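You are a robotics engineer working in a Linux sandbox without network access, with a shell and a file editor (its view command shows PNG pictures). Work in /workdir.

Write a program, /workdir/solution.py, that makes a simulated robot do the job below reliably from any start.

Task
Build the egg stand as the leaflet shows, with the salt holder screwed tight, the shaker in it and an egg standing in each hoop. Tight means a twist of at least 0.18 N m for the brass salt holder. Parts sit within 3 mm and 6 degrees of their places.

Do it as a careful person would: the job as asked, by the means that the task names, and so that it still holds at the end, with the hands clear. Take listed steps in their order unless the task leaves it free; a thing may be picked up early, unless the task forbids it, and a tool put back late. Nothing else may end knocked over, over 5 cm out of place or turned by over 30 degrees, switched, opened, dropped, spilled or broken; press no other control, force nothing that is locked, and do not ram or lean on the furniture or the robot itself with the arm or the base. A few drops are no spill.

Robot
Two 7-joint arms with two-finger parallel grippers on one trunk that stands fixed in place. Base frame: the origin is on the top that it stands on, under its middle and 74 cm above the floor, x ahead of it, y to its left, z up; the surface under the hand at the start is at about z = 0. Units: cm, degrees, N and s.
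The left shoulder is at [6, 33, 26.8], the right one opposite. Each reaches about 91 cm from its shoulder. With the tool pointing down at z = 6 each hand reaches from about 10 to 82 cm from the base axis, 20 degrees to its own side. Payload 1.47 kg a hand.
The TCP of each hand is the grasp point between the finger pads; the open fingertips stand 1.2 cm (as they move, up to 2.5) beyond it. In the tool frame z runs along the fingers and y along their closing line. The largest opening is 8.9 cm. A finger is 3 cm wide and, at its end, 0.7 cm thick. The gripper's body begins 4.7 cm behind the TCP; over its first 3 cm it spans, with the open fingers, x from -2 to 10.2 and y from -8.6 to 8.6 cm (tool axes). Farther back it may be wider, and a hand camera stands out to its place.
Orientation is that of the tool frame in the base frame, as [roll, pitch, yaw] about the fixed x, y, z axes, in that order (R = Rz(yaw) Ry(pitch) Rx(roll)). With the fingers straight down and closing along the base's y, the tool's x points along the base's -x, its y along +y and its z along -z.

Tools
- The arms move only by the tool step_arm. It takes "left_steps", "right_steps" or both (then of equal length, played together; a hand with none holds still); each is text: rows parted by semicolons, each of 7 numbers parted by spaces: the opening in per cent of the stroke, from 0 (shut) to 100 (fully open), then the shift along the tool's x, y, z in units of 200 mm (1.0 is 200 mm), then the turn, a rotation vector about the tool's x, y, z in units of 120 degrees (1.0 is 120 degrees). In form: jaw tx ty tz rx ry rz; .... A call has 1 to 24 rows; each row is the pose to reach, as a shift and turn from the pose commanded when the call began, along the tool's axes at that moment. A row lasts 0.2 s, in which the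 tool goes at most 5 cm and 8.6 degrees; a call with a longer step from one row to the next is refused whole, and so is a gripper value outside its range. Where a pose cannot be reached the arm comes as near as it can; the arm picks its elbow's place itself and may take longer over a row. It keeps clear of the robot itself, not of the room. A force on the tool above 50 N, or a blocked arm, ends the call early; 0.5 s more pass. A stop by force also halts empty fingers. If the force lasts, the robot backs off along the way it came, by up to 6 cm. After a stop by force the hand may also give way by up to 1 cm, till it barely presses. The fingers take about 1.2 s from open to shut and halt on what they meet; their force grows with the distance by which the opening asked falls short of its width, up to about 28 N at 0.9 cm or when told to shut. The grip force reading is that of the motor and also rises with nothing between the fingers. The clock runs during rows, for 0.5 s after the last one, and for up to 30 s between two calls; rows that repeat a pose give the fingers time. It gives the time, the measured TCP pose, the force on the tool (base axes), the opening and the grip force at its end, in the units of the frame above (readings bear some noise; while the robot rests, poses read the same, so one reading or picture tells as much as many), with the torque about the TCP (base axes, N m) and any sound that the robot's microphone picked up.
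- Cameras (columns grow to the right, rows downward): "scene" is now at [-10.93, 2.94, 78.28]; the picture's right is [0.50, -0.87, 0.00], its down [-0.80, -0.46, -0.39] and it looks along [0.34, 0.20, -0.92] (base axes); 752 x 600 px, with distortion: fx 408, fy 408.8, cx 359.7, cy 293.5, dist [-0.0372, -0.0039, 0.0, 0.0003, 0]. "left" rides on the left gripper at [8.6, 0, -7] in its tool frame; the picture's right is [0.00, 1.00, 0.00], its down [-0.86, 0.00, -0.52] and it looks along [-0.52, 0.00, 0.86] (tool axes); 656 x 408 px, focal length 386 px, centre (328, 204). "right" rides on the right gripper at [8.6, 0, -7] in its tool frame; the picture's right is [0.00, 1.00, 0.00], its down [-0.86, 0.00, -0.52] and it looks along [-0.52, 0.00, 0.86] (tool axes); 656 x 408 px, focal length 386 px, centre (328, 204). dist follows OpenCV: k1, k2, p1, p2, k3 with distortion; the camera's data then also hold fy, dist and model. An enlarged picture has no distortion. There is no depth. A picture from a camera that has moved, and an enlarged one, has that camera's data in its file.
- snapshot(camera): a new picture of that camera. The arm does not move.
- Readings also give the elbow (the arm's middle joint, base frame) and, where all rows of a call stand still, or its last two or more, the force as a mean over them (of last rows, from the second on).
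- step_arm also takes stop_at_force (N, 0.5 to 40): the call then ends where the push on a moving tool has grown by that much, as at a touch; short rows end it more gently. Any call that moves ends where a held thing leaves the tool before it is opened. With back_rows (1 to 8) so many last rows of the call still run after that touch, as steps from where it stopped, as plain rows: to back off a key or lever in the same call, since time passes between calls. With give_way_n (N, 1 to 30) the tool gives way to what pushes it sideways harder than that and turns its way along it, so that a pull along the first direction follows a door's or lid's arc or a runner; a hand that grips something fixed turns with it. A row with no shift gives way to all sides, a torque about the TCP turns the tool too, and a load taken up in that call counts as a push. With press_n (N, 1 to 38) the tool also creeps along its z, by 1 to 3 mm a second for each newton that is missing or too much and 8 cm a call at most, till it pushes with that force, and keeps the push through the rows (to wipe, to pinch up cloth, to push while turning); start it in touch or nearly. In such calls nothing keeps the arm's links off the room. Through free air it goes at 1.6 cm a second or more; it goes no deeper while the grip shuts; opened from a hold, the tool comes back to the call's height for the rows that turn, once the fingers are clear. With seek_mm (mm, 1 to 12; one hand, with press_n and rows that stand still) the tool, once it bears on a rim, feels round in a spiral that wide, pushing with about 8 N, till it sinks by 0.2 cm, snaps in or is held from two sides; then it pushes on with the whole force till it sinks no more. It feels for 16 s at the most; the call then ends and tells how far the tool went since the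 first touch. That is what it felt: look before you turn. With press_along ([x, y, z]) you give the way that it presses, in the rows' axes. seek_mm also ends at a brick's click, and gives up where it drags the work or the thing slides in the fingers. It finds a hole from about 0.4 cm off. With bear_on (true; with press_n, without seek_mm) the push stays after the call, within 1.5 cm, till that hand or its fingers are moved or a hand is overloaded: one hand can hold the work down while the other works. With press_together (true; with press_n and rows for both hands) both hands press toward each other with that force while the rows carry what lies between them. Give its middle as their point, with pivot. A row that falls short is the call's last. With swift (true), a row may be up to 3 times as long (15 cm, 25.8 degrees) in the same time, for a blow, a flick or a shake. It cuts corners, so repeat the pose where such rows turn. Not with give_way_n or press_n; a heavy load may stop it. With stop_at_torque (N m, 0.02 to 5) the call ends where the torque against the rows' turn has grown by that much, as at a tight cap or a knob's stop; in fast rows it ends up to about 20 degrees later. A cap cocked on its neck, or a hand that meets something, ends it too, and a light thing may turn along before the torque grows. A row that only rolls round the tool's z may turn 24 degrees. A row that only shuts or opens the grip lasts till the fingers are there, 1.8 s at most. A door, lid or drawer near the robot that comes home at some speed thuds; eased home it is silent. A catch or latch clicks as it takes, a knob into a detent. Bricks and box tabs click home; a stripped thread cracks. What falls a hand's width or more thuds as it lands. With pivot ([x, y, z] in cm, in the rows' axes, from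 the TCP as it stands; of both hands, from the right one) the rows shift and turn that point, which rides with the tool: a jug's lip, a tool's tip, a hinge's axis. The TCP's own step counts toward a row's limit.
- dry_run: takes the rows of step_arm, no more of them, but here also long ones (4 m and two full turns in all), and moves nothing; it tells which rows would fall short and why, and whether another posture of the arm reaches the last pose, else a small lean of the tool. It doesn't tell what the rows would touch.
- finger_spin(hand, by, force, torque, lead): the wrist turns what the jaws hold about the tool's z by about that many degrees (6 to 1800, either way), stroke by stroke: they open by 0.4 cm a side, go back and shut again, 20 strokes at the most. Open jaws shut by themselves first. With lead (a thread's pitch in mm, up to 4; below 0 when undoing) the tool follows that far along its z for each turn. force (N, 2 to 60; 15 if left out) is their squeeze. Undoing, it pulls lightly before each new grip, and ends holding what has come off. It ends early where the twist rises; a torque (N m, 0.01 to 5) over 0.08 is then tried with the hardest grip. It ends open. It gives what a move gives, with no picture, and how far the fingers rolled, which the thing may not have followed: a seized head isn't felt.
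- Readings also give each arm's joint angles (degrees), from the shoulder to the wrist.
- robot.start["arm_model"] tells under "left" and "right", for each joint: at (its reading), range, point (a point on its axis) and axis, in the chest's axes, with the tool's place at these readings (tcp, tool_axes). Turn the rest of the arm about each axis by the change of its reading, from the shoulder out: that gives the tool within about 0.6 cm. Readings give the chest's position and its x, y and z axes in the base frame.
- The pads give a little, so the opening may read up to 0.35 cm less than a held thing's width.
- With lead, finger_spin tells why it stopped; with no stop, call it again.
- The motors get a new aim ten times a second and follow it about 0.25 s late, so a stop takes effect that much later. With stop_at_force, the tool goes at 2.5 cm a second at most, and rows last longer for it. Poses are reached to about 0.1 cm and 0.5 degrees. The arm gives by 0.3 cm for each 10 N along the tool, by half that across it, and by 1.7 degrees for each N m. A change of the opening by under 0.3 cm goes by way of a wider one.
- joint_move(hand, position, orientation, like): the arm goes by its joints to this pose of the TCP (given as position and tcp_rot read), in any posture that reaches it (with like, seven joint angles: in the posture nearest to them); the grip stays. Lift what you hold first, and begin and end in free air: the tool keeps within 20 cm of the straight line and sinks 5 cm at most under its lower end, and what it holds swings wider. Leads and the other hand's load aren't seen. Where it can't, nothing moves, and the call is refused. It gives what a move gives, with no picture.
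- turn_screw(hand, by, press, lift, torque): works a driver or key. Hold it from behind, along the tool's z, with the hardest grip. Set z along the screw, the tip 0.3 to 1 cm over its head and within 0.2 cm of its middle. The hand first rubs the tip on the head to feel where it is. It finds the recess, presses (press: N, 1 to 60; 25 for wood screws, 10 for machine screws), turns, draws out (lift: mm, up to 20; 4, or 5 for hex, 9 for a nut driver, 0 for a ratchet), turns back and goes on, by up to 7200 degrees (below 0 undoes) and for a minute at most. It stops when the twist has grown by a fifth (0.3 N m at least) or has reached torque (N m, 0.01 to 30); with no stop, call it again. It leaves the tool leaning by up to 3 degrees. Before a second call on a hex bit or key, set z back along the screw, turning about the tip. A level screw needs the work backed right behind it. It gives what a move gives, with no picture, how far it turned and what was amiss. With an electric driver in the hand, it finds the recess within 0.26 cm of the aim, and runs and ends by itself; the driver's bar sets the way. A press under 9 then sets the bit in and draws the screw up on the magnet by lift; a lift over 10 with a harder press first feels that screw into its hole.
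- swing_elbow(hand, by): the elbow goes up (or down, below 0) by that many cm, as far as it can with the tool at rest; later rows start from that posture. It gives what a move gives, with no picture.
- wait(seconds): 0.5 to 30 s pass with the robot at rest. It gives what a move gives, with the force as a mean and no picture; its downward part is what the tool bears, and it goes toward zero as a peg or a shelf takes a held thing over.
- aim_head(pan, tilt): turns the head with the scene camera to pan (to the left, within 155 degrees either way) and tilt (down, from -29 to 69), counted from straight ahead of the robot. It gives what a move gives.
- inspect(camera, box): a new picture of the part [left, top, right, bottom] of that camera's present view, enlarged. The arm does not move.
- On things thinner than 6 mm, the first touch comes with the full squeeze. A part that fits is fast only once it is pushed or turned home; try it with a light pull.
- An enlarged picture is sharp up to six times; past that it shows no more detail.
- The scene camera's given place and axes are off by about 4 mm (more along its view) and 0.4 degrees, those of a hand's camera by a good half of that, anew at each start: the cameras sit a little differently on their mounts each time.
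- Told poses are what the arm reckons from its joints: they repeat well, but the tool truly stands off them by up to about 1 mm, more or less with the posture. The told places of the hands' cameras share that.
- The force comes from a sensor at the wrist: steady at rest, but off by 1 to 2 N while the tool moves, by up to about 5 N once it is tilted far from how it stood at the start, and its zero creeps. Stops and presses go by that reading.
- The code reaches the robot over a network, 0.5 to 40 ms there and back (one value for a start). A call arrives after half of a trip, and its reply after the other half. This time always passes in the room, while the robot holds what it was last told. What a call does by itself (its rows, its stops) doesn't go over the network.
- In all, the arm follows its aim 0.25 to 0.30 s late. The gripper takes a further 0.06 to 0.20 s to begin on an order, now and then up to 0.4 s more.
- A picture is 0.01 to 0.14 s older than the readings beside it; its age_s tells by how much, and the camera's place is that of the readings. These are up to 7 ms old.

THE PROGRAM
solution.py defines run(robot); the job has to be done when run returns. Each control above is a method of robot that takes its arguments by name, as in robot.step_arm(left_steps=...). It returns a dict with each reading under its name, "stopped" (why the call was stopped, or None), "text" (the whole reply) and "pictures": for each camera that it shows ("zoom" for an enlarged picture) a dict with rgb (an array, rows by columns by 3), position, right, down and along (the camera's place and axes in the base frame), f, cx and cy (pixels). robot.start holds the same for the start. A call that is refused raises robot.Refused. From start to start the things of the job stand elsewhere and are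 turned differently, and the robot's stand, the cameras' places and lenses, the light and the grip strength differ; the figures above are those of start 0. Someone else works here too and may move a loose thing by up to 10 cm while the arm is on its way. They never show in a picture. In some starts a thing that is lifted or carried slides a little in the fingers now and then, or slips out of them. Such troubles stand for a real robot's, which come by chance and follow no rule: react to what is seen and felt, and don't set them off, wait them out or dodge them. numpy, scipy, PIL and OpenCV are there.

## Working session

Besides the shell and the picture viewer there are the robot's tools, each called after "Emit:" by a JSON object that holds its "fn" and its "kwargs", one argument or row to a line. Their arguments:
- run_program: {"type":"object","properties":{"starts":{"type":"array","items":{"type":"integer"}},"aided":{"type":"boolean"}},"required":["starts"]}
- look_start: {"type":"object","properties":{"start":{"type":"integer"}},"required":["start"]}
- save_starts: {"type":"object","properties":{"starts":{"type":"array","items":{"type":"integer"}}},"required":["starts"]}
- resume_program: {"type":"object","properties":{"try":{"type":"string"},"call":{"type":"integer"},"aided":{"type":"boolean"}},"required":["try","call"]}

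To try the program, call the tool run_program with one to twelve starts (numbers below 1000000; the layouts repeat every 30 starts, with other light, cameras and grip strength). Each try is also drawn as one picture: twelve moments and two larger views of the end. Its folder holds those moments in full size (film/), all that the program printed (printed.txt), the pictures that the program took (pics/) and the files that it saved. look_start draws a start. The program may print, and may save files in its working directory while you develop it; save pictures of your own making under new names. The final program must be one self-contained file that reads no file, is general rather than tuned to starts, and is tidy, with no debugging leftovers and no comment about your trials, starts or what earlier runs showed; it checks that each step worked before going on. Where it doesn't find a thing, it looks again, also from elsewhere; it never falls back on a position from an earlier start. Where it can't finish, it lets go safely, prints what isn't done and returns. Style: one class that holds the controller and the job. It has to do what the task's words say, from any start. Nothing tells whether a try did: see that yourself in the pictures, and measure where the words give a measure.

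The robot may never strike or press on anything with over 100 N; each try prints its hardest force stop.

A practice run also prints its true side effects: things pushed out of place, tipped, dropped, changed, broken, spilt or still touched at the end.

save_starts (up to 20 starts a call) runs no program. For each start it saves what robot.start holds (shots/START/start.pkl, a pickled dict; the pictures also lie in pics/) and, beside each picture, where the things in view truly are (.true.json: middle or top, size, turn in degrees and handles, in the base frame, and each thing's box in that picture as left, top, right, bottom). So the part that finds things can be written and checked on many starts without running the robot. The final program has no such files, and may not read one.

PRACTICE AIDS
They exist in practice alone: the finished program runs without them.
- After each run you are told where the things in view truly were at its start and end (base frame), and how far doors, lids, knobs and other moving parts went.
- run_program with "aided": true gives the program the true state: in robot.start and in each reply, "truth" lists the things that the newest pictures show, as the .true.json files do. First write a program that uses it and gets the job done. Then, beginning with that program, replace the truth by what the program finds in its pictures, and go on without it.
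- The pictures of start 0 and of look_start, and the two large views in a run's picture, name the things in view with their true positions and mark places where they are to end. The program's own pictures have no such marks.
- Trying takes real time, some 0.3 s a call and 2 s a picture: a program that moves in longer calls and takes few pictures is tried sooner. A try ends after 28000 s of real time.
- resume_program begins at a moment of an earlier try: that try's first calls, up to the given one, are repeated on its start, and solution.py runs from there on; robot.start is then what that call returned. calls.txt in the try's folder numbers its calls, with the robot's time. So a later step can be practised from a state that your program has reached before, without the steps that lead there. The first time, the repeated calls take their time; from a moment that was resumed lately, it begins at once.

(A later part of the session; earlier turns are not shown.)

```bash
cd /workdir; cat dev/sabotage.py; cat dev/log.py | head -80; wc /tmp/l120.txt /tmp/l137.txt; grep -n -i "setback\|SABOT\|drop" runs/028_start137/log.txt | head -60
```

```text
_Dev=Dev
class Dev(_Dev):
    drops=0; forced=0; dropped=None; rng=None
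    def put(s,arm):
        if s.rng is None: s.rng=np.random.default_rng(int(s.stand.origin[0]*1e4)); s.dropped=set()
        key=(arm.held.kind,s.wanted(arm.held.kind))
        if key not in s.dropped and arm.held.kind!='carrier' and s.drops<5:
            s.dropped.add(key)
            if s.rng.uniform()<0.6:
                u=s.rng.uniform()
                for _ in range(6):
                    c=s.stand.origin+s.rng.uniform(8,12)*heading(s.rng.uniform(0,360)) if u<0.6 else np.array([6,33*np.sign(s.stand.origin[1]),0])+s.rng.uniform(10,13)*heading(s.rng.uniform(-100,100)) if u<0.8 else s.leaflet.origin+s.leaflet.axes@[-6,s.rng.uniform(-20,20),0]
                    tools=tool_axes(*(a.ravel() for a in np.meshgrid(np.arange(0,360,30.),(0,20,45)))); tools=np.concatenate([tools]*3); z=np.repeat([9.,13.,17.],36)
                    if s.reach_any(arm,c*[1,1,0]+z[:,None]*UP,tools,z/2+2*(angle_between(tools@arm.held.axes[:,2],UP)<20)) is not None:
                        s.drops+=1; s.forced=int(s.rng.uniform()<0.5); print('LOOK DROP',arm.held.kind,s.pose(arm)[0],'forced',s.forced); s.set_jaws(arm,FULL_OPENING)
        super().put(arm)
    def choose(s,kind):
        L=[t for t in s.loose if t.kind==kind and 60<tilt_of(t)<120 and t.studied]
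        if s.forced and L:
            s.forced=0; p=s.plan_shove(L[0])
            if p is not None: return p
        return super().choose(kind)
    def shove(s,arm,thing,path,tool):
        way=unit(path[-1]-path[4])
        print('LOOK SHOVE',s.versus(thing),'to',middle_of(thing)[:2]+SHOVE*way[:2],f'rel {angle_between(way,tool[:,1]):.0f} tilt {np.degrees(np.arcsin(tool[2,0])):.0f} axis {angle_between(way,thing.axes[:,2]):.0f} call {s.robot.n}')
        super().shove(arm,thing,path,tool)


# ======== development wrapper
import pickle, time, traceback, copy
np.set_printoptions(precision=2, suppress=True, linewidth=200)
NAMES={'egg stand foot':'foot','short brass stem':'brass stem','egg carrier':'carrier','long black stem':'black stem','brass salt holder':'holder','blue salt shaker':'shaker','boiled egg':'egg'}
import builtins
LOG=[]
def print(*a): LOG.append(' '.join(str(x) for x in a))
def brief(t): return None if t is None else dict(kind=t.kind,origin=np.array(t.origin),axes=np.array(t.axes))
class Spy:
    def __init__(s,robot): s.r=robot; s.start=robot.start; s.Refused=robot.Refused; s.truth=None; s.pic=None; s.n=0; s.all={}; s.last=dict(robot.start)
    def __getattr__(s,name):
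        def f(**kw):
            s.n+=1
            try: r=getattr(s.r,name)(**kw)
            except s.Refused as e: print(s.n,'REFUSED',name,e,np.round(kw.get('like',0)),np.round(kw.get('position',0)),'from',s.last.get(kw.get('hand','left')+'_joint angles'),s.last.get(kw.get('hand','left')+'_position')); raise
            s.last.update(r)
            if name in('snapshot','inspect'):
                s.truth=r.get('truth'); s.pic=list(r['pictures'].values())[0]
                for t in s.truth or []: s.all[(t['name'],tuple(t['centre']))]=t
            elif name=='dry_run':
                if 'fall short' in r['text']: print(s.n,'DRY',r['text'][:300])
            else:
                h=s.h=kw.get('hand') or ('left' if 'left_steps' in kw else 'right' if 'right_steps' in kw else s.h)
                lim={k:v for k,v in kw.items() if k not in('hand','left_steps','right_steps','position','orientation','like')}
                if name!='joint_move' or r['stopped']:
                    print(f"   {s.n} t{r['time']:.0f} {name} {h[0]} {lim or ''} p{r[h+'_position']} F{r.get(h+'_mean force') or r[h+'_force']} M{r[h+'_moment']} w{r[h+'_width']} g{r[h+'_finger_force']} {(r['stopped'] or '')[:95]}")
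                if name=='joint_move':
                    d=np.abs(np.array(r[h+'_joint angles'])-kw['like']).max()
                    if d>8 and abs(kw['like'][1])>8: print(s.n,'POSTURE',np.round(kw['like']),r[h+'_joint angles'])
                extra=[l for l in r['text'].split('\n') if not l.startswith(('left_','right_','time','chest','head','truth','['))and l.strip()]
                if extra and (name not in('step_arm','joint_move') or any('sound' in l or ' hear' in l for l in extra)): print('      >',' | '.join(extra)[:500])
            return r
        return f
class Dev(EggStandBuilder):
    shots=[]
    def picture(s,arm,*a,**k):
        v=super().picture(arm,*a,**k)
        import sys
        s.shots.append(dict(n=s.robot.n,by=sys._getframe(1).f_code.co_name,pic=s.robot.pic,tcp=v.tcp,tool=v.tool,width=v.width,hand=arm.name,mount=arm.mount.copy(),wood=arm.wood,
            truth=s.robot.truth,held=brief(arm.held),stand=brief(s.stand),fitted=[brief(t) for t in s.fitted],loose=[brief(t) for t in s.loose],leaflet=s.leaflet and vars(s.leaflet)))
        return v
    def versus(s,thing):
        m=middle_of(thing); T=[t for t in s.robot.truth or [] if NAMES.get(t['name'])==thing.kind]
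        out=f'{thing.kind} {m} tilt {tilt_of(thing):.1f}'
        if not T: return out
        t=min(T,key=lambda t:np.linalg.norm(m-t['centre'])); return out+f" err {m-t['centre']} truetilt {t['tilt']}"
    def calibrate(s,arm):
        r=super().calibrate(arm); print('calib',arm.name,arm.mount,r,s.versus(s.stand)); return r
    def sight(s,view,plan):
        try: r=super().sight(view,plan)
        except RuntimeError: print('SIGHT refuted',s.versus(plan.thing)); raise
        t=plan.thing; print('sight',r,s.versus(t),f'sup {t.support:.2f} score {t.score:.2f}'); return r
    def study(s,thing):
        super().study(thing); print('STUDY',s.versus(thing),f'score {thing.score:.2f}')
    def check_grip(s,arm,view):
        b=copy.deepcopy(arm.held); r=super().check_grip(arm,view)
        if arm.held is not None: print('grip',s.versus(from_frame(arm.held,view.tcp,view.tool)),'moved',middle_of(arm.held)-middle_of(b),f'turned {angle_between(arm.held.axes[:,2],b.axes[:,2]):.1f}',r)
        return r
    def check_height(s,arm,view):
        b=copy.deepcopy(arm.held); super().check_height(arm,view); print('HEIGHT',s.versus(from_frame(arm.held,view.tcp,view.tool)),'moved',middle_of(arm.held)-middle_of(b))
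    def fit_stand(s,views,origin):
        r=super().fit_stand(views,origin); print('stand',s.versus(s.stand),f'yaw {bearing(s.stand.axes[:,0]):.1f}',r,[(t['name'][:9],t['tilt'],t['yaw']) for t in s.robot.truth or [] if NAMES.get(t['name']) in('foot','carrier') and flat_distance(t['centre'],s.stand.origin)<2]); return r
    def review(s,views,kind,spot):
        n=len(s.fitted); r=super().review(views,kind,spot); print('review' if len(s.fitted)>n else 'REVIEW-BAD',len(views),s.versus(r),f'sup {r.support:.2f} score {r.score:.2f}'); return r
    def choose(s,kind):
        t=time.process_time(); plan=super().choose(kind); thing=plan.thing
        print(f'PICK {thing.kind} {thing.origin} {plan.arm.name} cost {plan.cost:.1f} tilt {np.degrees(np.arcsin(plan.tool[2,0])):.0f} yaw {bearing(plan.tool[:,1])-90:.0f} q {np.round(plan.posture)} cpu {time.process_time()-t:.1f} call {s.robot.n}')
        return plan
    def carry(s,arm,seats):
        r=super().carry(arm,seats); tool=s.pose(arm)[1]
        print('CARRY',r and r[0].place,'table' if seats[0].spot is None else '',f'tilt {np.degrees(np.arcsin(tool[2,0])):.0f} yaw {bearing(tool[:,1])-90:.0f} call {s.robot.n}'); return r
    def look_again(s,kind):
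        print('LOOK AGAIN',s.doubt,'call',s.robot.n); super().look_again(kind)
    def find_way(s,arm,goal):
        r=super().find_way(arm,goal)
        if r is None: print('NO WAY',arm.name,s.reading(arm,'joint angles'),np.round(goal))
        return r
    def note_things(s,*a,**k):
  104  1281  6400 /tmp/l120.txt
  146  2289 11727 /tmp/l137.txt
  250  3570 18127 total
17:LOOK DROP brass stem [31.96 32.51  8.96] forced 0
19:Setback: the brass stem slipped out of the fingers.
42:Setback: the stand is not where it was.
48:Setback: the stand is not where it was.
54:Setback: the stand is not where it was.
85:Setback: the stand is not where it was.
91:Setback: the stand is not where it was.
97:Setback: the stand is not where it was.
128:Setback: the stand is not where it was.
266:LOOK DROP egg [ 9.98 21.63  8.99] forced 0
268:Setback: the egg slipped out of the fingers.
333:LOOK DROP egg [46.68 31.78  9.28] forced 1
335:Setback: the egg slipped out of the fingers.
472:LOOK DROP egg [ 9.06 20.64  9.  ] forced 0
474:Setback: the egg slipped out of the fingers.
497:Setback: no hand can look at the place.
499:Setback: no hand can look at the place.
501:Setback: no hand can look at the place.
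503:Setback: no hand can look at the place.
505:Setback: no hand can look at the place.
507:Setback: no hand can look at the place.
509:Setback: no hand can look at the place.
511:Setback: no hand can look at the place.
513:Setback: no hand can look at the place.
515:Setback: no hand can look at the place.
```

```bash
cd /workdir; sed -n '1,75p' runs/028_start137/log.txt | cut -c1-260; echo ......; sed -n '470,502p' runs/028_start137/log.txt | cut -c1-260
```

```text
   1 t1 step_arm l  p[18.61, 71.03, 39.96] F[-0.1, 0.0, -0.4] M[-0.01, -0.01, 0.0] w8.88 g0.1 
   2 t3 step_arm r  p[46.12, 2.92, 40.01] F[0.0, -0.2, 0.2] M[0.02, 0.0, 0.0] w8.88 g0.1 
noted carri 40,4 0.97 | brass 20,35 0.87 | egg 47,46 0.87 | shake 17,12 0.86 | egg 15,23 0.86 | egg 45,64 0.82 | egg 8,58 0.79 | black 19,6 0.79 | holde 22,-5 0.78 | egg 13,42 0.77 | egg 48,55 0.71
calib right [ 0.16 -0.12  0.07 -0.04  0.2   0.02] None foot [38.92 27.66  6.44] tilt 0.0 err [ 0.02 -0.14 -0.06] truetilt 0
calib left [-0.08  0.08 -0.15  0.29 -0.11 -0.03] None foot [38.86 27.67  6.44] tilt 0.0 err [-0.04 -0.13 -0.06] truetilt 0
noted carri 39,4 0.98 | shake 17,12 0.93 | brass 20,36 0.91 | egg 47,46 0.86 | egg 15,23 0.86 | egg 45,64 0.82 | black 18,6 0.81 | holde 22,-5 0.78 | egg 13,42 0.76 | egg 7,58 0.73 | egg 47,55 0.69
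PICK brass stem [20.23 35.64 -0.01] right cost 3.0 tilt 30 yaw -13 q [  65.   67.    0.   35.   29.   86. -106.] cpu 1.1 call 42
   45 t116 step_arm r  p[21.04, -74.97, 39.99] F[0.48, 0.2, 0.14] M[-0.04, 0.04, 0.0] w4.05 g0.1 
sight True brass stem [20.22 35.62  1.68] tilt 0.0 err [-0.08 -0.08 -0.02] truetilt 0 sup 0.90 score 0.86
   52 t127 step_arm r  p[24.64, 34.62, 11.55] F[0.4, 0.0, 0.6] M[0.01, 0.01, 0.04] w4.05 g0.1 
   53 t131 step_arm r {'stop_at_force': 5.0} p[20.86, 35.45, 5.0] F[0.5, -0.4, 0.6] M[0.07, 0.02, 0.0] w4.05 g0.0 
   54 t132 step_arm r {'stop_at_force': 5.0} p[20.98, 35.42, 3.5] F[0.3, -0.3, 0.7] M[0.06, 0.0, 0.01] w4.05 g0.1 
   55 t135 step_arm r  p[20.98, 35.43, 3.53] F[0.47, 0.08, 0.91] M[0.01, -0.01, 0.02] w2.27 g16.5 
   56 t136 step_arm r {'stop_at_force': 8.0} p[21.05, 35.44, 5.04] F[0.4, -0.2, -0.3] M[0.04, 0.0, 0.02] w2.27 g16.8 
   57 t137 step_arm r  p[21.03, 35.43, 5.01] F[0.3, -0.3, -0.3] M[0.05, 0.0, 0.0] w2.27 g16.8 
   58 t138 step_arm r  p[24.64, 34.57, 11.54] F[0.2, 0.0, -0.5] M[0.0, 0.02, 0.04] w2.27 g16.6 
LOOK DROP brass stem [31.96 32.51  8.96] forced 0
   60 t141 step_arm r  p[31.98, 32.51, 9.04] F[0.43, 0.18, -0.16] M[-0.02, 0.03, 0.0] w8.88 g0.1 
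Setback: the brass stem slipped out of the fingers.
LOOK AGAIN [33.08 32.5   5.61] call 60
stand foot [38.86 27.64  6.46] tilt 0.0 err [-0.04 -0.16 -0.04] truetilt 0 yaw 0.0 True [('egg stand', 0, 126.0)]
REVIEW-BAD 3 brass stem [38.94 27.69  4.04] tilt 0.0 err [ 8.44 -5.71  2.94] truetilt 90 sup 0.27 score 0.00
noted carri 39,4 0.98 | shake 17,12 0.93 | egg 47,46 0.86 | egg 15,23 0.86 | egg 45,64 0.82 | black 18,6 0.81 | holde 22,-5 0.78 | egg 13,42 0.76 | brass 30,33 0.74 t90 | egg 7,58 0.73 | egg 47,55 0.69
PICK brass stem [28.82 33.48  1.17] right cost 5.1 tilt -15 yaw -10 q [ 61.  60.  35.  53. -46.  78. -78.] cpu 0.4 call 70
STUDY brass stem [30.47 33.25  1.04] tilt 89.9 err [-0.03 -0.15 -0.06] truetilt 90 score 0.74
PICK brass stem [28.8  33.57  1.04] right cost 5.1 tilt -15 yaw -11 q [ 61.  61.  35.  51. -46.  78. -77.] cpu 0.3 call 78
   84 t186 step_arm r  p[21.04, -74.98, 39.99] F[0.34, 0.03, -0.03] M[0.0, 0.05, 0.0] w4.0 g0.0 
89 REFUSED joint_move it found no way there; nothing moved [ 61.  61.  35.  51. -46.  78. -77.] [28. 34. 11.] from [59.9, 59.2, 32.4, 48.1, -43.2, 80.2, -82.7] [31.41, 32.85, 13.8]
PICK brass stem [28.8  33.57  1.04] left cost 5.8 tilt -15 yaw -191 q [  2. -16.   0. 152.  -3.  58.  -7.] cpu 0.3 call 89
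   95 t207 step_arm l  p[21.01, 74.96, 39.96] F[-0.21, 0.07, -0.15] M[-0.01, -0.02, 0.0] w4.05 g0.0 
sight True brass stem [30.41 33.25  1.02] tilt 89.9 err [-0.09 -0.15 -0.08] truetilt 90 sup 0.98 score 0.86
   101 t213 step_arm l  p[33.25, 32.72, 11.0] F[-0.4, 0.5, -0.1] M[-0.08, -0.06, 0.02] w4.05 g0.1 
   102 t216 step_arm l {'stop_at_force': 5.0} p[31.41, 33.1, 4.53] F[-0.3, 0.4, 0.1] M[-0.06, -0.04, 0.01] w4.05 g0.1 
   103 t217 step_arm l {'stop_at_force': 5.0} p[31.47, 33.06, 3.03] F[-0.9, 0.3, -0.5] M[-0.04, -0.1, 0.01] w4.05 g0.1 
   104 t219 step_arm l  p[31.44, 33.06, 3.01] F[-0.57, 0.3, -0.11] M[-0.05, -0.09, 0.01] w2.12 g16.1 
   105 t220 step_arm l {'stop_at_force': 8.0} p[31.43, 33.07, 4.51] F[-0.2, 0.4, -1.0] M[-0.05, -0.02, 0.01] w2.12 g16.7 
   106 t221 step_arm l  p[31.41, 33.06, 4.49] F[-0.4, 0.2, -1.2] M[-0.03, -0.04, 0.0] w2.12 g16.5 
   107 t222 step_arm l  p[33.21, 32.73, 11.05] F[-0.4, 0.2, -1.2] M[-0.02, -0.06, -0.01] w2.12 g16.4 
CARRY [38.86 27.64  2.23]  tilt 75 yaw -75 call 110
grip brass stem [40.16 22.62 17.51] tilt 0.2 err [ 0.06 -0.08 -0.09] truetilt 180 moved [-0.06 -0.08 -0.11] turned 0.0 True
stand foot [38.86 27.64  6.46] tilt 0.0 err [-0.04 -0.16 -0.04] truetilt 0 yaw 0.0 False [('egg stand', 0, 126.0)]
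Setback: the stand is not where it was.
LOOK AGAIN [38.86 27.64  0.03] call 111
stand foot [38.79 27.66  6.44] tilt 0.0 err [-0.11 -0.14 -0.06] truetilt 0 yaw 0.0 True [('egg stand', 0, 126.0)]
CARRY [38.79 27.66  2.21]  tilt 75 yaw -75 call 121
grip brass stem [40.08 22.73 17.59] tilt 0.4 err [-0.02 -0.17 -0.11] truetilt 180 moved [-0.01 -0.03 -0.06] turned 0.0 True
stand foot [38.79 27.66  6.44] tilt 0.0 err [-0.11 -0.14 -0.06] truetilt 0 yaw 0.0 False [('egg stand', 0, 126.0)]
Setback: the stand is not where it was.
LOOK AGAIN [38.79 27.66  0.01] call 122
stand foot [38.84 27.65  6.45] tilt 0.0 err [-0.06 -0.15 -0.05] truetilt 0 yaw -0.0 True [('egg stand', 0, 126.0)]
CARRY [38.84 27.65  2.21]  tilt 75 yaw -75 call 132
grip brass stem [40.15 22.78 17.55] tilt 0.3 err [-0.05 -0.12 -0.05] truetilt 180 moved [-0.03 -0.02 -0.02] turned 0.1 True
stand foot [38.84 27.65  6.45] tilt 0.0 err [-0.06 -0.15 -0.05] truetilt 0 yaw -0.0 False [('egg stand', 0, 126.0)]
Setback: the stand is not where it was.
LOOK AGAIN [38.84 27.65  0.01] call 133
stand foot [38.83 27.64  6.47] tilt 0.0 err [-0.07 -0.16 -0.03] truetilt 0 yaw 0.0 True [('egg stand', 0, 126.0)]
CARRY [ 30.5 -10.5   0. ] table tilt -15 yaw 75 call 142
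grip brass stem [ 29.49 -14.36   8.08] tilt 90.2 err [-0.01 -0.16 -0.12] truetilt 90 moved [0.21 0.19 0.11] turned 0.0 True
   144 t280 step_arm l {'stop_at_force': 6.0} p[30.34, -11.39, 10.13] F[-0.4, 0.6, -1.3] M[-0.09, -0.05, -0.01] w2.12 g16.8 
   145 t283 step_arm l {'stop_at_force': 5.0} p[30.27, -11.49, 4.6] F[-0.1, 0.2, -0.9] M[-0.05, -0.01, 0.0] w2.12 g16.1 
grip brass stem [ 30.45 -10.54   2.65] tilt 90.1 err [-0.05 -0.14 -0.05] truetilt 90 moved [-0.03  0.01 -0.01] turned 0.2 True
   147 t284 step_arm l {'stop_at_force': 5.0} p[30.29, -11.44, 4.66] F[-0.2, 0.4, -1.3] M[-0.07, -0.02, 0.0] w2.12 g16.6 
   148 t285 wait l {'seconds': 0.5} p[30.29, -11.44, 4.66] F[-0.21, 0.32, -1.22] M[-0.04, -0.06, -0.01] w2.12 g16.8 
   149 t289 step_arm l {'stop_at_force': 2.0} p[30.36, -11.47, 2.97] F[-0.4, 0.0, -0.5] M[-0.01, -0.08, -0.01] w2.12 g16.7 stopped in row 19 (left hand): the force on the tool changed by as much as was asked; the comma
   150 t291 step_arm l  p[30.36, -11.47, 2.96] F[-0.14, 0.41, -0.38] M[-0.06, -0.03, 0.0] w3.08 g0.0 
   151 t292 step_arm l  p[30.27, -11.39, 10.1] F[-0.1, 0.5, -0.8] M[-0.03, -0.01, 0.0] w3.08 g0.0 
   152 t293 step_arm l  p[29.25, -15.32, 12.01] F[-0.2, -0.2, -0.5] M[0.03, -0.03, 0.0] w3.08 g0.0 
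PICK brass stem [30.98 -8.88  1.02] left cost 2.9 tilt -15 yaw 75 q [ 67.  26.   0. 101. -10.  65. -33.] cpu 0.7 call 152
STUDY brass stem [ 30.54 -10.51   0.98] tilt 89.9 err [-0.06 -0.11 -0.12] truetilt 90 score 0.71
PICK brass stem [30.98 -8.87  0.98] left cost 2.9 tilt -15 yaw 75 q [ 67.  26.   0. 101. -10.  65. -33.] cpu 0.9 call 159
   160 t305 step_arm l  p[33.99, -11.46, 9.69] F[-0.45, 0.28, -0.31] M[0.01, -0.04, 0.0] w4.0 g0.1 
sight True brass stem [ 30.5  -10.64   0.95] tilt 89.9 err [-0.1  -0.24 -0.15] truetilt 90 sup 0.93 score 0.88
   165 t309 step_arm l  p[29.75, -13.4, 11.06] F[-0.1, 0.4, -0.4] M[-0.04, -0.02, 0.0] w4.0 g0.0 
   166 t312 step_arm l {'stop_at_force': 5.0} p[30.22, -11.68, 4.55] F[-0.1, 0.4, -0.6] M[-0.03, -0.02, 0.0] w4.0 g0.0 
   167 t314 step_arm l {'stop_at_force': 5.0} p[30.22, -11.69, 3.09] F[-0.3, -0.1, -0.3] M[0.02, -0.04, 0.0] w4.0 g0.0 
......
676 REFUSED joint_move it found no way there; nothing moved [ 71. -36. -51. 138.  87.   0. -20.] [56. 22. 35.] from [38.8, -28.0, -40.9, 129.5, 142.4, -47.6, 37.9] [40.17, 47.33, 27.34]
679 REFUSED joint_move it found no way there; nothing moved [ 25. -14. -27. 136.  70. -17. 106.] [58. 49. 35.] from [31.6, -9.7, -35.5, 119.3, 118.1, -34.8, 62.6] [51.98, 54.64, 34.71]
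LOOK DROP egg [ 9.06 20.64  9.  ] forced 0
   686 t1273 step_arm l  p[9.06, 20.74, 8.98] F[-0.06, -0.36, -0.88] M[0.04, -0.08, 0.01] w8.88 g0.1 
Setback: the egg slipped out of the fingers.
LOOK AGAIN [ 8.98 21.5   5.12] call 686
noted egg 12,24 0.85 t93
PICK egg [11.77 21.16  2.34] right cost 11.3 tilt 45 yaw -45 q [  63.   23.    0.  115.   65.   48. -121.] cpu 6.5 call 694
STUDY egg [12.37 23.92  2.22] tilt 93.8 err [-0.03 -0.18  0.02] truetilt 94 score 0.79
PICK egg [11.8  21.14  2.41] right cost 11.3 tilt 45 yaw -45 q [  62.   23.    0.  115.   65.   48. -121.] cpu 7.2 call 703
   707 t1316 step_arm r  p[21.0, -75.0, 40.0] F[0.21, 0.23, 0.12] M[-0.04, 0.07, 0.01] w0.28 g0.0 
LOOK SHOVE egg [12.37 23.92  2.22] tilt 93.8 err [-0.03 -0.18  0.02] truetilt 94 to [ 7.42 18.97] rel 180 tilt 45 axis 146 call 712
   714 t1330 step_arm r {'stop_at_force': 5.0} p[16.48, 26.53, 4.85] F[0.3, 0.2, 0.8] M[-0.03, 0.01, 0.05] w0.28 g0.1 
   715 t1332 step_arm r {'stop_at_force': 5.0} p[16.36, 26.52, 3.19] F[0.0, 0.2, 1.0] M[-0.06, -0.03, 0.04] w0.28 g0.1 
   716 t1338 step_arm r {'stop_at_force': 5.0} p[11.39, 21.5, 3.22] F[0.6, -0.1, 1.2] M[-0.04, 0.0, 0.06] w0.28 g0.0 
   717 t1339 step_arm r {'stop_at_force': 5.0} p[10.78, 20.86, 3.25] F[0.1, 0.3, 0.9] M[-0.05, -0.01, 0.05] w0.28 g0.1 
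   718 t1341 step_arm r  p[16.4, 26.49, 3.2] F[0.0, -0.4, 0.4] M[0.05, 0.01, 0.0] w0.28 g0.0 
   719 t1342 step_arm r  p[16.39, 26.48, 4.78] F[0.0, 0.5, 0.8] M[-0.07, 0.0, 0.06] w0.28 g0.1 
   720 t1343 step_arm r  p[21.01, 21.87, 11.18] F[0.2, 0.5, 1.0] M[-0.09, -0.01, 0.07] w0.28 g0.1 
LOOK AGAIN [ 9.54 21.09  2.22] call 720
722 REFUSED joint_move it found no way there; nothing moved [ 71.   4.   0. 110.  34.  64. -94.] [13. 19. 28.] from [62.0, 17.5, 0.1, 114.7, 60.3, 50.9, -114.4] [20.98, 21.92, 16.24]
724 REFUSED joint_move it found no way there; nothing moved [ 82. -12.   0. 133.  22.  32. -39.] [11. 18. 28.] from [61.6, 13.0, 0.0, 113.0, 56.2, 54.5, -108.0] [20.92, 21.95, 21.19]
725 REFUSED joint_move it found no way there; nothing moved [ 91.  -2. -18. 124.  21.  41. -51.] [17. 18. 23.] from [61.6, 13.0, 0.0, 113.0, 56.2, 54.5, -108.0] [20.92, 21.95, 21.19]
727 REFUSED joint_move it found no way there; nothing moved [ 85.   9.   0.  97.  -6.  82. 146.] [13. 16. 27.] from [61.0, 9.4, 0.0, 110.0, 52.5, 58.7, -102.0] [20.96, 21.99, 26.2]
729 REFUSED joint_move it found no way there; nothing moved [ 95.  -4. -18. 114.   4.  55. -15.] [16. 18. 30.] from [59.4, 5.5, 0.3, 98.6, 46.6, 69.5, -89.8] [20.91, 21.99, 37.2]
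noted egg 7,24 0.91 t93
PICK egg [ 5.93 21.47  2.28] right cost 15.7 tilt -30 yaw 90 q [  10.   33.   70.  132.  -78.   20. -130.] cpu 4.8 call 739
Setback: no hand can look at the place.
PICK egg [ 5.93 21.47  2.28] right cost 15.7 tilt -30 yaw 90 q [  10.   33.   70.  132.  -78.   20. -130.] cpu 4.9 call 742
Setback: no hand can look at the place.
PICK egg [ 5.93 21.47  2.28] right cost 15.7 tilt -30 yaw 90 q [  10.   33.   70.  132.  -78.   20. -130.] cpu 4.1 call 742
Setback: no hand can look at the place.
PICK egg [ 5.93 21.47  2.28] right cost 15.7 tilt -30 yaw 90 q [  10.   33.   70.  132.  -78.   20. -130.] cpu 4.3 call 742
```

```bash
cd /workdir; grep -n "LOOK DROP" runs/028_start120/log.txt; awk '/LOOK DROP egg/{f=1} f' runs/028_start120/log.txt | cut -c1-230 | head -120
```

```text
16:LOOK DROP brass stem [27.42 17.3   9.01] forced 1
235:LOOK DROP egg [32.98  3.63  8.98] forced 0
311:LOOK DROP egg [17.05 14.05  9.08] forced 0
LOOK DROP egg [32.98  3.63  8.98] forced 0
   316 t612 step_arm l  p[33.02, 3.68, 8.96] F[-0.14, 0.13, 0.01] M[-0.05, -0.03, -0.01] w8.89 g0.0 
Setback: the egg slipped out of the fingers.
LOOK AGAIN [34.39  6.03  5.83] call 316
stand foot [24.27  9.78  6.34] tilt 0.0 err [-0.03  0.18 -0.16] truetilt 0 yaw 53.2 True [('egg stand', 0, -87.0), ('egg carri', 0, 173.0)]
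REVIEW-BAD 3 egg [18.07 10.54  7.77] tilt 0.7 err [-3.73 -4.76  0.07] truetilt 0 sup 0.30 score 0.00
REVIEW-BAD 3 egg [20.5   4.91  7.72] tilt 1.7 err [ -1.3  -10.39   0.02] truetilt 0 sup 0.31 score 0.00
REVIEW-BAD 3 egg [26.68  4.1   7.71] tilt 0.8 err [-6.92  2.    5.51] truetilt 95 sup 0.30 score 0.00
REVIEW-BAD 3 egg [30.3   9.12  7.77] tilt 4.2 err [ 2.3  -5.38  0.07] truetilt 1 sup 0.35 score 0.01
noted egg 7,45 0.81 | egg 11,52 0.81 | egg 34,2 0.77 t93 | egg -1,19 0.72 t93
PICK egg [10.61 52.47  0.01] left cost 4.2 tilt -30 yaw -104 q [-77.  -9.   0. 145.  -0.  74.  -0.] cpu 5.2 call 322
   323 t631 step_arm l  p[40.62, 4.38, 27.04] F[-0.26, 0.21, 0.11] M[-0.05, -0.03, -0.01] w5.98 g0.1 
sight True egg [10.62 52.46  2.83] tilt 0.0 err [ 0.02  0.26 -0.07] truetilt 0 sup 0.86 score 0.63
   330 t639 step_arm l  p[11.71, 56.77, 12.12] F[-0.2, 0.3, -0.2] M[-0.07, -0.03, 0.03] w5.98 g0.1 
   331 t643 step_arm l {'stop_at_force': 5.0} p[10.8, 53.06, 5.59] F[0.0, 0.2, 0.0] M[-0.05, -0.01, 0.01] w5.98 g0.0 
   332 t644 step_arm l {'stop_at_force': 5.0} p[10.77, 53.12, 4.16] F[-0.2, 0.3, -0.1] M[-0.06, -0.03, 0.02] w5.98 g0.0 
   333 t646 step_arm l  p[10.77, 53.12, 4.17] F[-0.12, 0.18, 0.05] M[-0.04, -0.02, 0.02] w4.38 g7.7 
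   334 t647 step_arm l {'stop_at_force': 8.0} p[10.73, 53.1, 5.7] F[-0.3, 0.3, -0.8] M[-0.07, -0.04, 0.02] w4.38 g7.6 
   335 t648 step_arm l  p[11.63, 56.76, 12.18] F[-0.4, 0.2, -0.6] M[-0.03, -0.06, 0.04] w4.38 g7.3 
CARRY [20.56  4.81  4.75]  tilt -30 yaw -261 call 340
grip egg [21.24  0.19 14.38] tilt 0.2 err [ 0.04  0.19 -0.02] truetilt 0 moved [-0.31 -0.    0.19] turned 0.1 True
stand foot [24.27  9.79  6.38] tilt 0.0 err [-0.03  0.19 -0.12] truetilt 0 yaw 53.2 True [('egg stand', 0, -87.0), ('egg carri', 0, 173.0)]
   343 t659 step_arm l {'stop_at_force': 6.0} p[20.69, 3.78, 15.7] F[0.0, 0.2, -0.5] M[-0.06, -0.02, 0.01] w4.38 g7.2 
   344 t662 step_arm l {'stop_at_force': 5.0} p[20.71, 3.81, 10.38] F[-0.1, 0.2, -0.3] M[-0.07, -0.04, 0.0] w4.38 g7.3 
grip egg [20.58  4.9   9.06] tilt 0.0 err [-0.02  0.2  -0.04] truetilt 0 moved [-0.06 -0.04  0.  ] turned 0.1 True
   346 t663 step_arm l {'stop_at_force': 5.0} p[20.73, 3.73, 10.39] F[-0.3, 0.2, -0.4] M[-0.05, -0.06, -0.02] w4.38 g7.5 
   347 t664 wait l {'seconds': 0.5} p[20.73, 3.72, 10.39] F[-0.29, 0.2, -0.48] M[-0.06, -0.06, -0.01] w4.38 g7.3 
   348 t668 step_arm l {'stop_at_force': 2.0} p[20.65, 3.78, 9.06] F[0.0, 0.7, -0.2] M[-0.03, -0.06, -0.01] w4.38 g7.0 stopped in row 18 (left hand): the force on the tool changed by as much as was asked; the comma
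   349 t669 step_arm l  p[20.65, 3.78, 9.05] F[-0.2, 0.26, 0.16] M[-0.06, -0.06, -0.01] w5.04 g0.1 
   350 t671 step_arm l  p[20.7, 3.74, 15.74] F[-0.1, 0.3, -0.3] M[-0.04, -0.03, 0.01] w5.04 g0.0 
   351 t672 step_arm l  p[21.39, -0.9, 17.74] F[-0.2, 0.5, 0.1] M[-0.09, -0.04, 0.0] w5.04 g0.0 
stand foot [24.28  9.78  6.43] tilt 0.0 err [-0.02  0.18 -0.07] truetilt 0 yaw 53.3 True [('egg stand', 0, -87.0), ('egg carri', 0, 173.0)]
review 1 egg [20.54  4.81  7.72] tilt 2.2 err [0.04 0.21 0.02] truetilt 0 sup 0.91 score 0.94
PICK egg [-3.9  20.07  2.34] right cost 4.3 tilt 45 yaw -23 q [  41.   16.   35.  129.   54.   45. -124.] cpu 5.1 call 352
STUDY egg [-1.25 19.    2.84] tilt 0.9 err [ 0.05  0.2  -0.06] truetilt 0 score 0.69
PICK egg [-1.22 19.03 -0.01] right cost 3.3 tilt 15 yaw -44 q [ 25.  27.  70. 128. -27.  34. -24.] cpu 4.9 call 367
   372 t718 step_arm r  p[20.98, -74.91, 39.98] F[0.37, 0.36, 0.22] M[-0.05, 0.07, 0.0] w6.05 g0.1 
NO WAY right [-64.   -4.7  -6.1  93.8  -0.3  91.   90. ] [ 25.  27.  70. 128. -27.  34. -24.]
PICK egg [-1.22 19.03 -0.01] right cost 4.2 tilt 30 yaw -14 q [  50.   17.   35.  122.   30.   44. -104.] cpu 4.0 call 372
   373 t733 step_arm r  p[20.98, -74.91, 39.98] F[0.43, 0.27, -0.05] M[-0.05, 0.08, 0.0] w6.05 g0.0 
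sight True egg [-1.47 18.92  2.84] tilt 0.9 err [-0.17  0.12 -0.06] truetilt 0 sup 0.92 score 0.94
   381 t745 step_arm r  p[2.86, 17.82, 12.13] F[1.1, 0.4, 1.0] M[-0.07, 0.08, 0.04] w6.05 g0.0 
   382 t749 step_arm r {'stop_at_force': 5.0} p[-0.79, 18.67, 5.61] F[1.0, 0.7, 0.6] M[-0.12, 0.1, 0.07] w6.05 g0.1 
   383 t750 step_arm r {'stop_at_force': 5.0} p[-0.77, 18.69, 4.1] F[1.0, 0.6, 0.8] M[-0.1, 0.08, 0.06] w6.05 g0.1 
   384 t752 step_arm r  p[-0.76, 18.71, 4.12] F[1.0, 0.77, 1.1] M[-0.11, 0.08, 0.07] w4.38 g8.5 
   385 t753 step_arm r {'stop_at_force': 8.0} p[-0.69, 18.68, 5.62] F[1.3, 0.8, 0.3] M[-0.14, 0.12, 0.08] w4.38 g8.8 
   386 t754 step_arm r  p[-0.69, 18.69, 5.61] F[1.1, 0.8, 0.2] M[-0.13, 0.08, 0.07] w4.38 g8.5 
   387 t756 step_arm r  p[2.87, 17.88, 12.09] F[1.3, 0.7, 0.3] M[-0.13, 0.12, 0.08] w4.38 g8.9 
394 REFUSED joint_move it found no way there; nothing moved [  69.   64.    0.   47.   28.  106. -142.] [14. 24.  9.] from [70.6, 41.7, 0.6, 79.7, 27.4, 94.8, -145.7] [11.0, 17.85, 12.07]
396 REFUSED joint_move it found no way there; nothing moved [ 71.  22.   0.  72.  -2.  99. -58.] [23. 17. 32.] from [61.3, 31.9, 1.0, 72.3, 23.9, 113.8, -145.7] [18.48, 12.85, 26.1]
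CARRY [30.44  9.05  4.84]  tilt 30 yaw -51 call 398
grip egg [32.47  6.71 14.08] tilt 0.1 err [-0.13  0.11  0.08] truetilt 1 moved [-0.32  0.03  0.07] turned 0.0 True
stand foot [24.05  9.7   6.51] tilt 0.0 err [-0.25  0.1   0.01] truetilt 0 yaw 53.4 True [('egg stand', 0, -87.0), ('egg carri', 0, 173.0)]
   401 t785 step_arm r {'stop_at_force': 6.0} p[30.5, 8.63, 15.78] F[0.7, 0.3, -0.6] M[-0.03, 0.09, 0.04] w4.38 g8.8 
   402 t788 step_arm r {'stop_at_force': 5.0} p[30.57, 8.62, 10.53] F[0.6, 0.1, -0.2] M[-0.05, 0.06, 0.05] w4.38 g8.9 
grip egg [30.23  9.04  9.03] tilt 0.0 err [-0.17  0.14  0.03] truetilt 1 moved [ 0.02 -0.01  0.03] turned 0.1 True
   404 t789 step_arm r {'stop_at_force': 5.0} p[30.57, 8.62, 10.54] F[0.4, 0.0, -0.4] M[-0.02, 0.05, 0.03] w4.38 g8.6 
   405 t790 wait r {'seconds': 0.5} p[30.57, 8.62, 10.54] F[0.66, 0.27, -0.39] M[-0.05, 0.08, 0.05] w4.38 g8.5 
   406 t794 step_arm r {'stop_at_force': 2.0} p[30.61, 8.59, 9.25] F[0.8, -0.1, 0.7] M[-0.01, 0.09, 0.05] w4.38 g8.8 stopped in row 20 (right hand): the force on the tool changed by as much as was asked; the comm
   407 t796 step_arm r  p[30.49, 8.58, 9.26] F[0.63, 0.14, 0.59] M[-0.06, 0.06, 0.05] w5.04 g0.1 
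   408 t797 step_arm r  p[30.61, 8.59, 15.76] F[0.2, 0.1, 0.4] M[-0.04, 0.02, 0.02] w5.04 g0.1 
   409 t798 step_arm r  p[32.85, 6.27, 17.56] F[0.8, 0.1, 0.2] M[-0.03, 0.1, 0.05] w5.04 g0.1 
stand foot [24.07  9.75  6.49] tilt 0.0 err [-0.23  0.15 -0.01] truetilt 0 yaw 53.4 True [('egg stand', 0, -87.0), ('egg carri', 0, 173.0)]
review 1 egg [30.26  9.01  7.76] tilt 0.7 err [-0.14  0.21  0.06] truetilt 1 sup 0.91 score 0.93
PICK egg [ 7.22 45.05 -0.01] left cost 6.1 tilt 60 yaw 89 q [-20.  45. -70. 128.  24. 102. 149.] cpu 2.2 call 410
   415 t809 step_arm l  p[20.97, 74.94, 40.0] F[-0.32, 0.17, -0.03] M[-0.05, -0.04, 0.01] w5.95 g0.2 
sight True egg [ 7.21 44.99  2.82] tilt 0.0 err [ 0.01  0.19 -0.08] truetilt 0 sup 0.98 score 0.94
   421 t814 step_arm l  p[7.43, 54.24, 10.01] F[-0.2, 0.3, -0.1] M[-0.07, -0.02, 0.04] w5.95 g0.0 
   422 t818 step_arm l {'stop_at_force': 5.0} p[7.3, 46.13, 5.34] F[-0.4, 0.3, -0.2] M[-0.1, -0.04, 0.06] w5.95 g0.1 
   423 t820 step_arm l {'stop_at_force': 5.0} p[7.28, 46.12, 3.81] F[-0.3, 0.3, 0.0] M[-0.06, -0.03, 0.05] w5.95 g0.0 
   424 t821 step_arm l  p[7.28, 46.13, 3.81] F[-0.32, 0.3, -0.05] M[-0.09, -0.04, 0.07] w4.38 g8.6 
   425 t822 step_arm l {'stop_at_force': 8.0} p[7.27, 46.1, 5.31] F[-0.3, 0.2, -0.8] M[-0.06, -0.03, 0.05] w4.38 g8.0 
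   426 t823 step_arm l  p[7.27, 46.1, 5.3] F[-0.4, 0.4, -0.9] M[-0.09, -0.04, 0.06] w4.38 g8.3 
   427 t825 step_arm l  p[7.4, 54.16, 9.99] F[-0.3, 0.2, -0.8] M[-0.07, -0.04, 0.05] w4.38 g9.0 
430 REFUSED joint_move it found no way there; nothing moved [ -4. -94.  70. 169.  71.  98.  37.] [17. 14.  9.] from [-7.7, -47.1, 22.1, 155.3, 55.1, 98.2, 74.6] [19.45, 9.55, 25.56]
NO WAY left [ -7.7 -47.1  22.1 155.3  55.1  98.2  74.6] [124. -94. -70. 169. -71.  98. -37.]
LOOK DROP egg [17.05 14.05  9.08] forced 0
   435 t848 step_arm l  p[17.02, 14.07, 9.07] F[-0.31, 0.34, 0.06] M[-0.07, -0.03, -0.01] w8.86 g0.1 
Setback: the egg slipped out of the fingers.
LOOK AGAIN [15.62 13.28  5.4 ] call 435
436 POSTURE [150. -73. -30. 160. -32. 111. 170.] [141.5, -69.3, -25.0, 160.7, -29.0, 106.3, 163.0]
437 POSTURE [120. -56. -15. 141. -25. 117. 157.] [112.0, -54.5, -10.8, 141.6, -23.0, 114.0, 151.3]
stand foot [24.35  9.85  6.36] tilt 0.0 err [ 0.05  0.25 -0.14] truetilt 0 yaw 53.1 True [('egg stand', 0, -87.0), ('egg carri', 0, 173.0)]
REVIEW-BAD 3 egg [18.13 10.72  7.57] tilt 2.7 err [-3.77 -4.58 -0.13] truetilt 5 sup 0.34 score 0.00
REVIEW-BAD 3 egg [26.79  4.13  7.84] tilt 0.7 err [-3.61 -4.67  0.14] truetilt 1 sup 0.28 score 0.07
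noted egg 34,2 0.77 t93 | egg 18,17 0.68 t93
PICK egg [35.02  4.77  2.29] left cost 7.9 tilt -30 yaw 78 q [ 62.  21.   0. 110. -19.  74. -30.] cpu 2.0 call 444
STUDY egg [33.68  2.25  2.18] tilt 94.9 err [ 0.08  0.15 -0.02] truetilt 95 score 0.84
PICK egg [35.11  4.7   2.42] left cost 9.1 tilt 60 yaw -105 q [ 73.  52.   0.  73. -29. 108. 153.] cpu 1.8 call 452
   453 t880 step_arm l  p[33.05, 1.17, 11.47] F[-0.24, 0.36, 0.02] M[-0.09, -0.07, -0.01] w6.05 g0.1 
sight True egg [33.7   2.28  2.17] tilt 94.9 err [ 0.1   0.18 -0.03] truetilt 95 sup 0.86 score 0.92
   457 t882 step_arm l  p[31.19, -6.76, 8.99] F[-0.2, 0.4, 0.1] M[-0.08, -0.03, -0.04] w6.05 g0.1 
   458 t887 step_arm l {'stop_at_force': 5.0} p[33.34, 1.05, 4.36] F[-0.2, 0.3, 0.3] M[-0.09, -0.02, -0.02] w6.05 g0.1 
   459 t888 step_arm l {'stop_at_force': 5.0} p[33.32, 1.06, 2.79] F[-0.3, 0.5, 0.1] M[-0.08, -0.03, -0.04] w6.05 g0.1 
   460 t890 step_arm l  p[33.35, 1.05, 2.86] F[-0.35, 0.38, 1.06] M[-0.03, -0.05, -0.03] w4.44 g10.8 
   461 t891 step_arm l {'stop_at_force': 8.0} p[33.29, 1.03, 4.32] F[-0.3, 0.4, -0.6] M[-0.06, -0.04, -0.05] w4.44 g10.4 
   462 t892 step_arm l  p[33.3, 1.03, 4.32] F[-0.3, 0.5, -0.5] M[-0.08, -0.04, -0.05] w4.44 g10.0 
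   463 t893 step_arm l  p[31.16, -6.7, 8.92] F[-0.2, 0.4, -0.7] M[-0.06, -0.03, -0.03] w4.44 g11.1 
CARRY [26.78  4.15  4.78]  tilt -34 yaw -162 call 464
grip egg [31.76  4.97 14.51] tilt 0.2 err [-0.04  0.17  0.01] truetilt 1 moved [-0.04 -0.08 -0.14] turned 0.1 True
stand foot [24.27  9.79  6.37] tilt 0.0 err [-0.03  0.19 -0.13] truetilt 0 yaw 53.2 True [('egg stand', 0, -87.0), ('egg carri', 0, 173.0)]
   467 t900 step_arm l {'stop_at_force': 6.0} p[27.5, 3.91, 15.35] F[-0.3, 0.3, -0.7] M[-0.05, -0.04, 0.04] w4.44 g10.6 
   468 t903 step_arm l {'stop_at_force': 5.0} p[27.45, 3.88, 10.09] F[-0.4, 0.5, -0.5] M[-0.09, -0.06, 0.06] w4.44 g10.6 
grip egg [26.66  4.07  9.09] tilt 0.4 err [-0.04  0.17 -0.01] truetilt 1 moved [-0.01 -0.01 -0.01] turned 0.1 True
   470 t904 step_arm l {'stop_at_force': 5.0} p[27.49, 3.86, 10.11] F[-0.5, 0.5, -0.6] M[-0.08, -0.07, 0.06] w4.44 g10.6 
   471 t904 wait l {'seconds': 0.5} p[27.47, 3.88, 10.1] F[-0.51, 0.54, -0.49] M[-0.08, -0.08, 0.06] w4.44 g10.4 
   472 t907 step_arm l {'stop_at_force': 2.0} p[27.5, 3.83, 9.34] F[-0.1, 0.2, -0.2] M[-0.12, -0.07, 0.07] w4.44 g10.3 stopped in row 11 (left hand): the force on the tool changed by as much as was asked; the comma
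   473 t908 wait l {'seconds': 0.5} p[27.48, 3.9, 9.39] F[-0.09, -0.1, 0.14] M[-0.1, -0.04, 0.05] w4.44 g10.9 
grip egg [26.68  4.09  8.39] tilt 0.2 err [-0.02  0.19 -0.01] truetilt 1 moved [-0.01 -0.02  0.01] turned 0.1 True
   475 t909 step_arm l {'stop_at_force': 10.0} p[27.5, 3.83, 9.46] F[-0.5, 0.4, -0.7] M[-0.08, -0.05, 0.05] w4.44 g10.8 
   476 t911 step_arm l {'stop_at_force': 2.5} p[27.59, 3.8, 9.34] F[-0.4, 0.4, 0.3] M[-0.09, -0.05, 0.05] w4.44 g10.8 stopped in row 4 (left hand): the force on the tool changed by as much as was asked; the comman
   477 t912 wait l {'seconds': 0.5} p[27.59, 3.8, 9.34] F[-0.45, 0.35, 0.31] M[-0.08, -0.06, 0.04] w4.44 g10.7 
grip egg [26.78  4.01  8.33] tilt 0.1 err [-0.02  0.21  0.03] truetilt 0 moved [ 0.   -0.02  0.01] turned 0.1 True
   479 t912 step_arm l {'stop_at_force': 10.0} p[27.59, 3.84, 9.38] F[-0.5, 0.4, -0.5] M[-0.07, -0.07, 0.04] w4.44 g10.8 
   480 t914 step_arm l {'stop_at_force': 3.0} p[27.61, 3.8, 9.32] F[-0.3, 0.3, 0.3] M[-0.1, -0.08, 0.05] w4.44 g11.0 stopped in row 3 (left hand): the force on the tool changed by as much as was asked; the comman
   481 t915 wait l {'seconds': 0.5} p[27.61, 3.8, 9.32] F[-0.1, 0.23, 0.47] M[-0.1, -0.09, 0.05] w4.44 g10.5 
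grip egg [26.8   3.99  8.33] tilt 0.2 err [-0.    0.19  0.03] truetilt 0 moved [-0.02  0.01 -0.01] turned 0.1 True
   483 t915 step_arm l {'stop_at_force': 10.0} p[27.56, 3.8, 9.39] F[-0.5, 0.6, -0.6] M[-0.1, -0.06, 0.06] w4.44 g11.0 
   484 t917 step_arm l {'stop_at_force': 3.5} p[27.6, 3.8, 9.32] F[-0.6, 0.8, 0.7] M[-0.1, -0.09, 0.06] w4.44 g10.6 stopped in row 5 (left hand): the force on the tool changed by as much as was asked; the comman
   485 t918 wait l {'seconds': 0.5} p[27.6, 3.8, 9.32] F[-0.56, 0.75, 0.57] M[-0.1, -0.09, 0.06] w4.44 g10.0 
```

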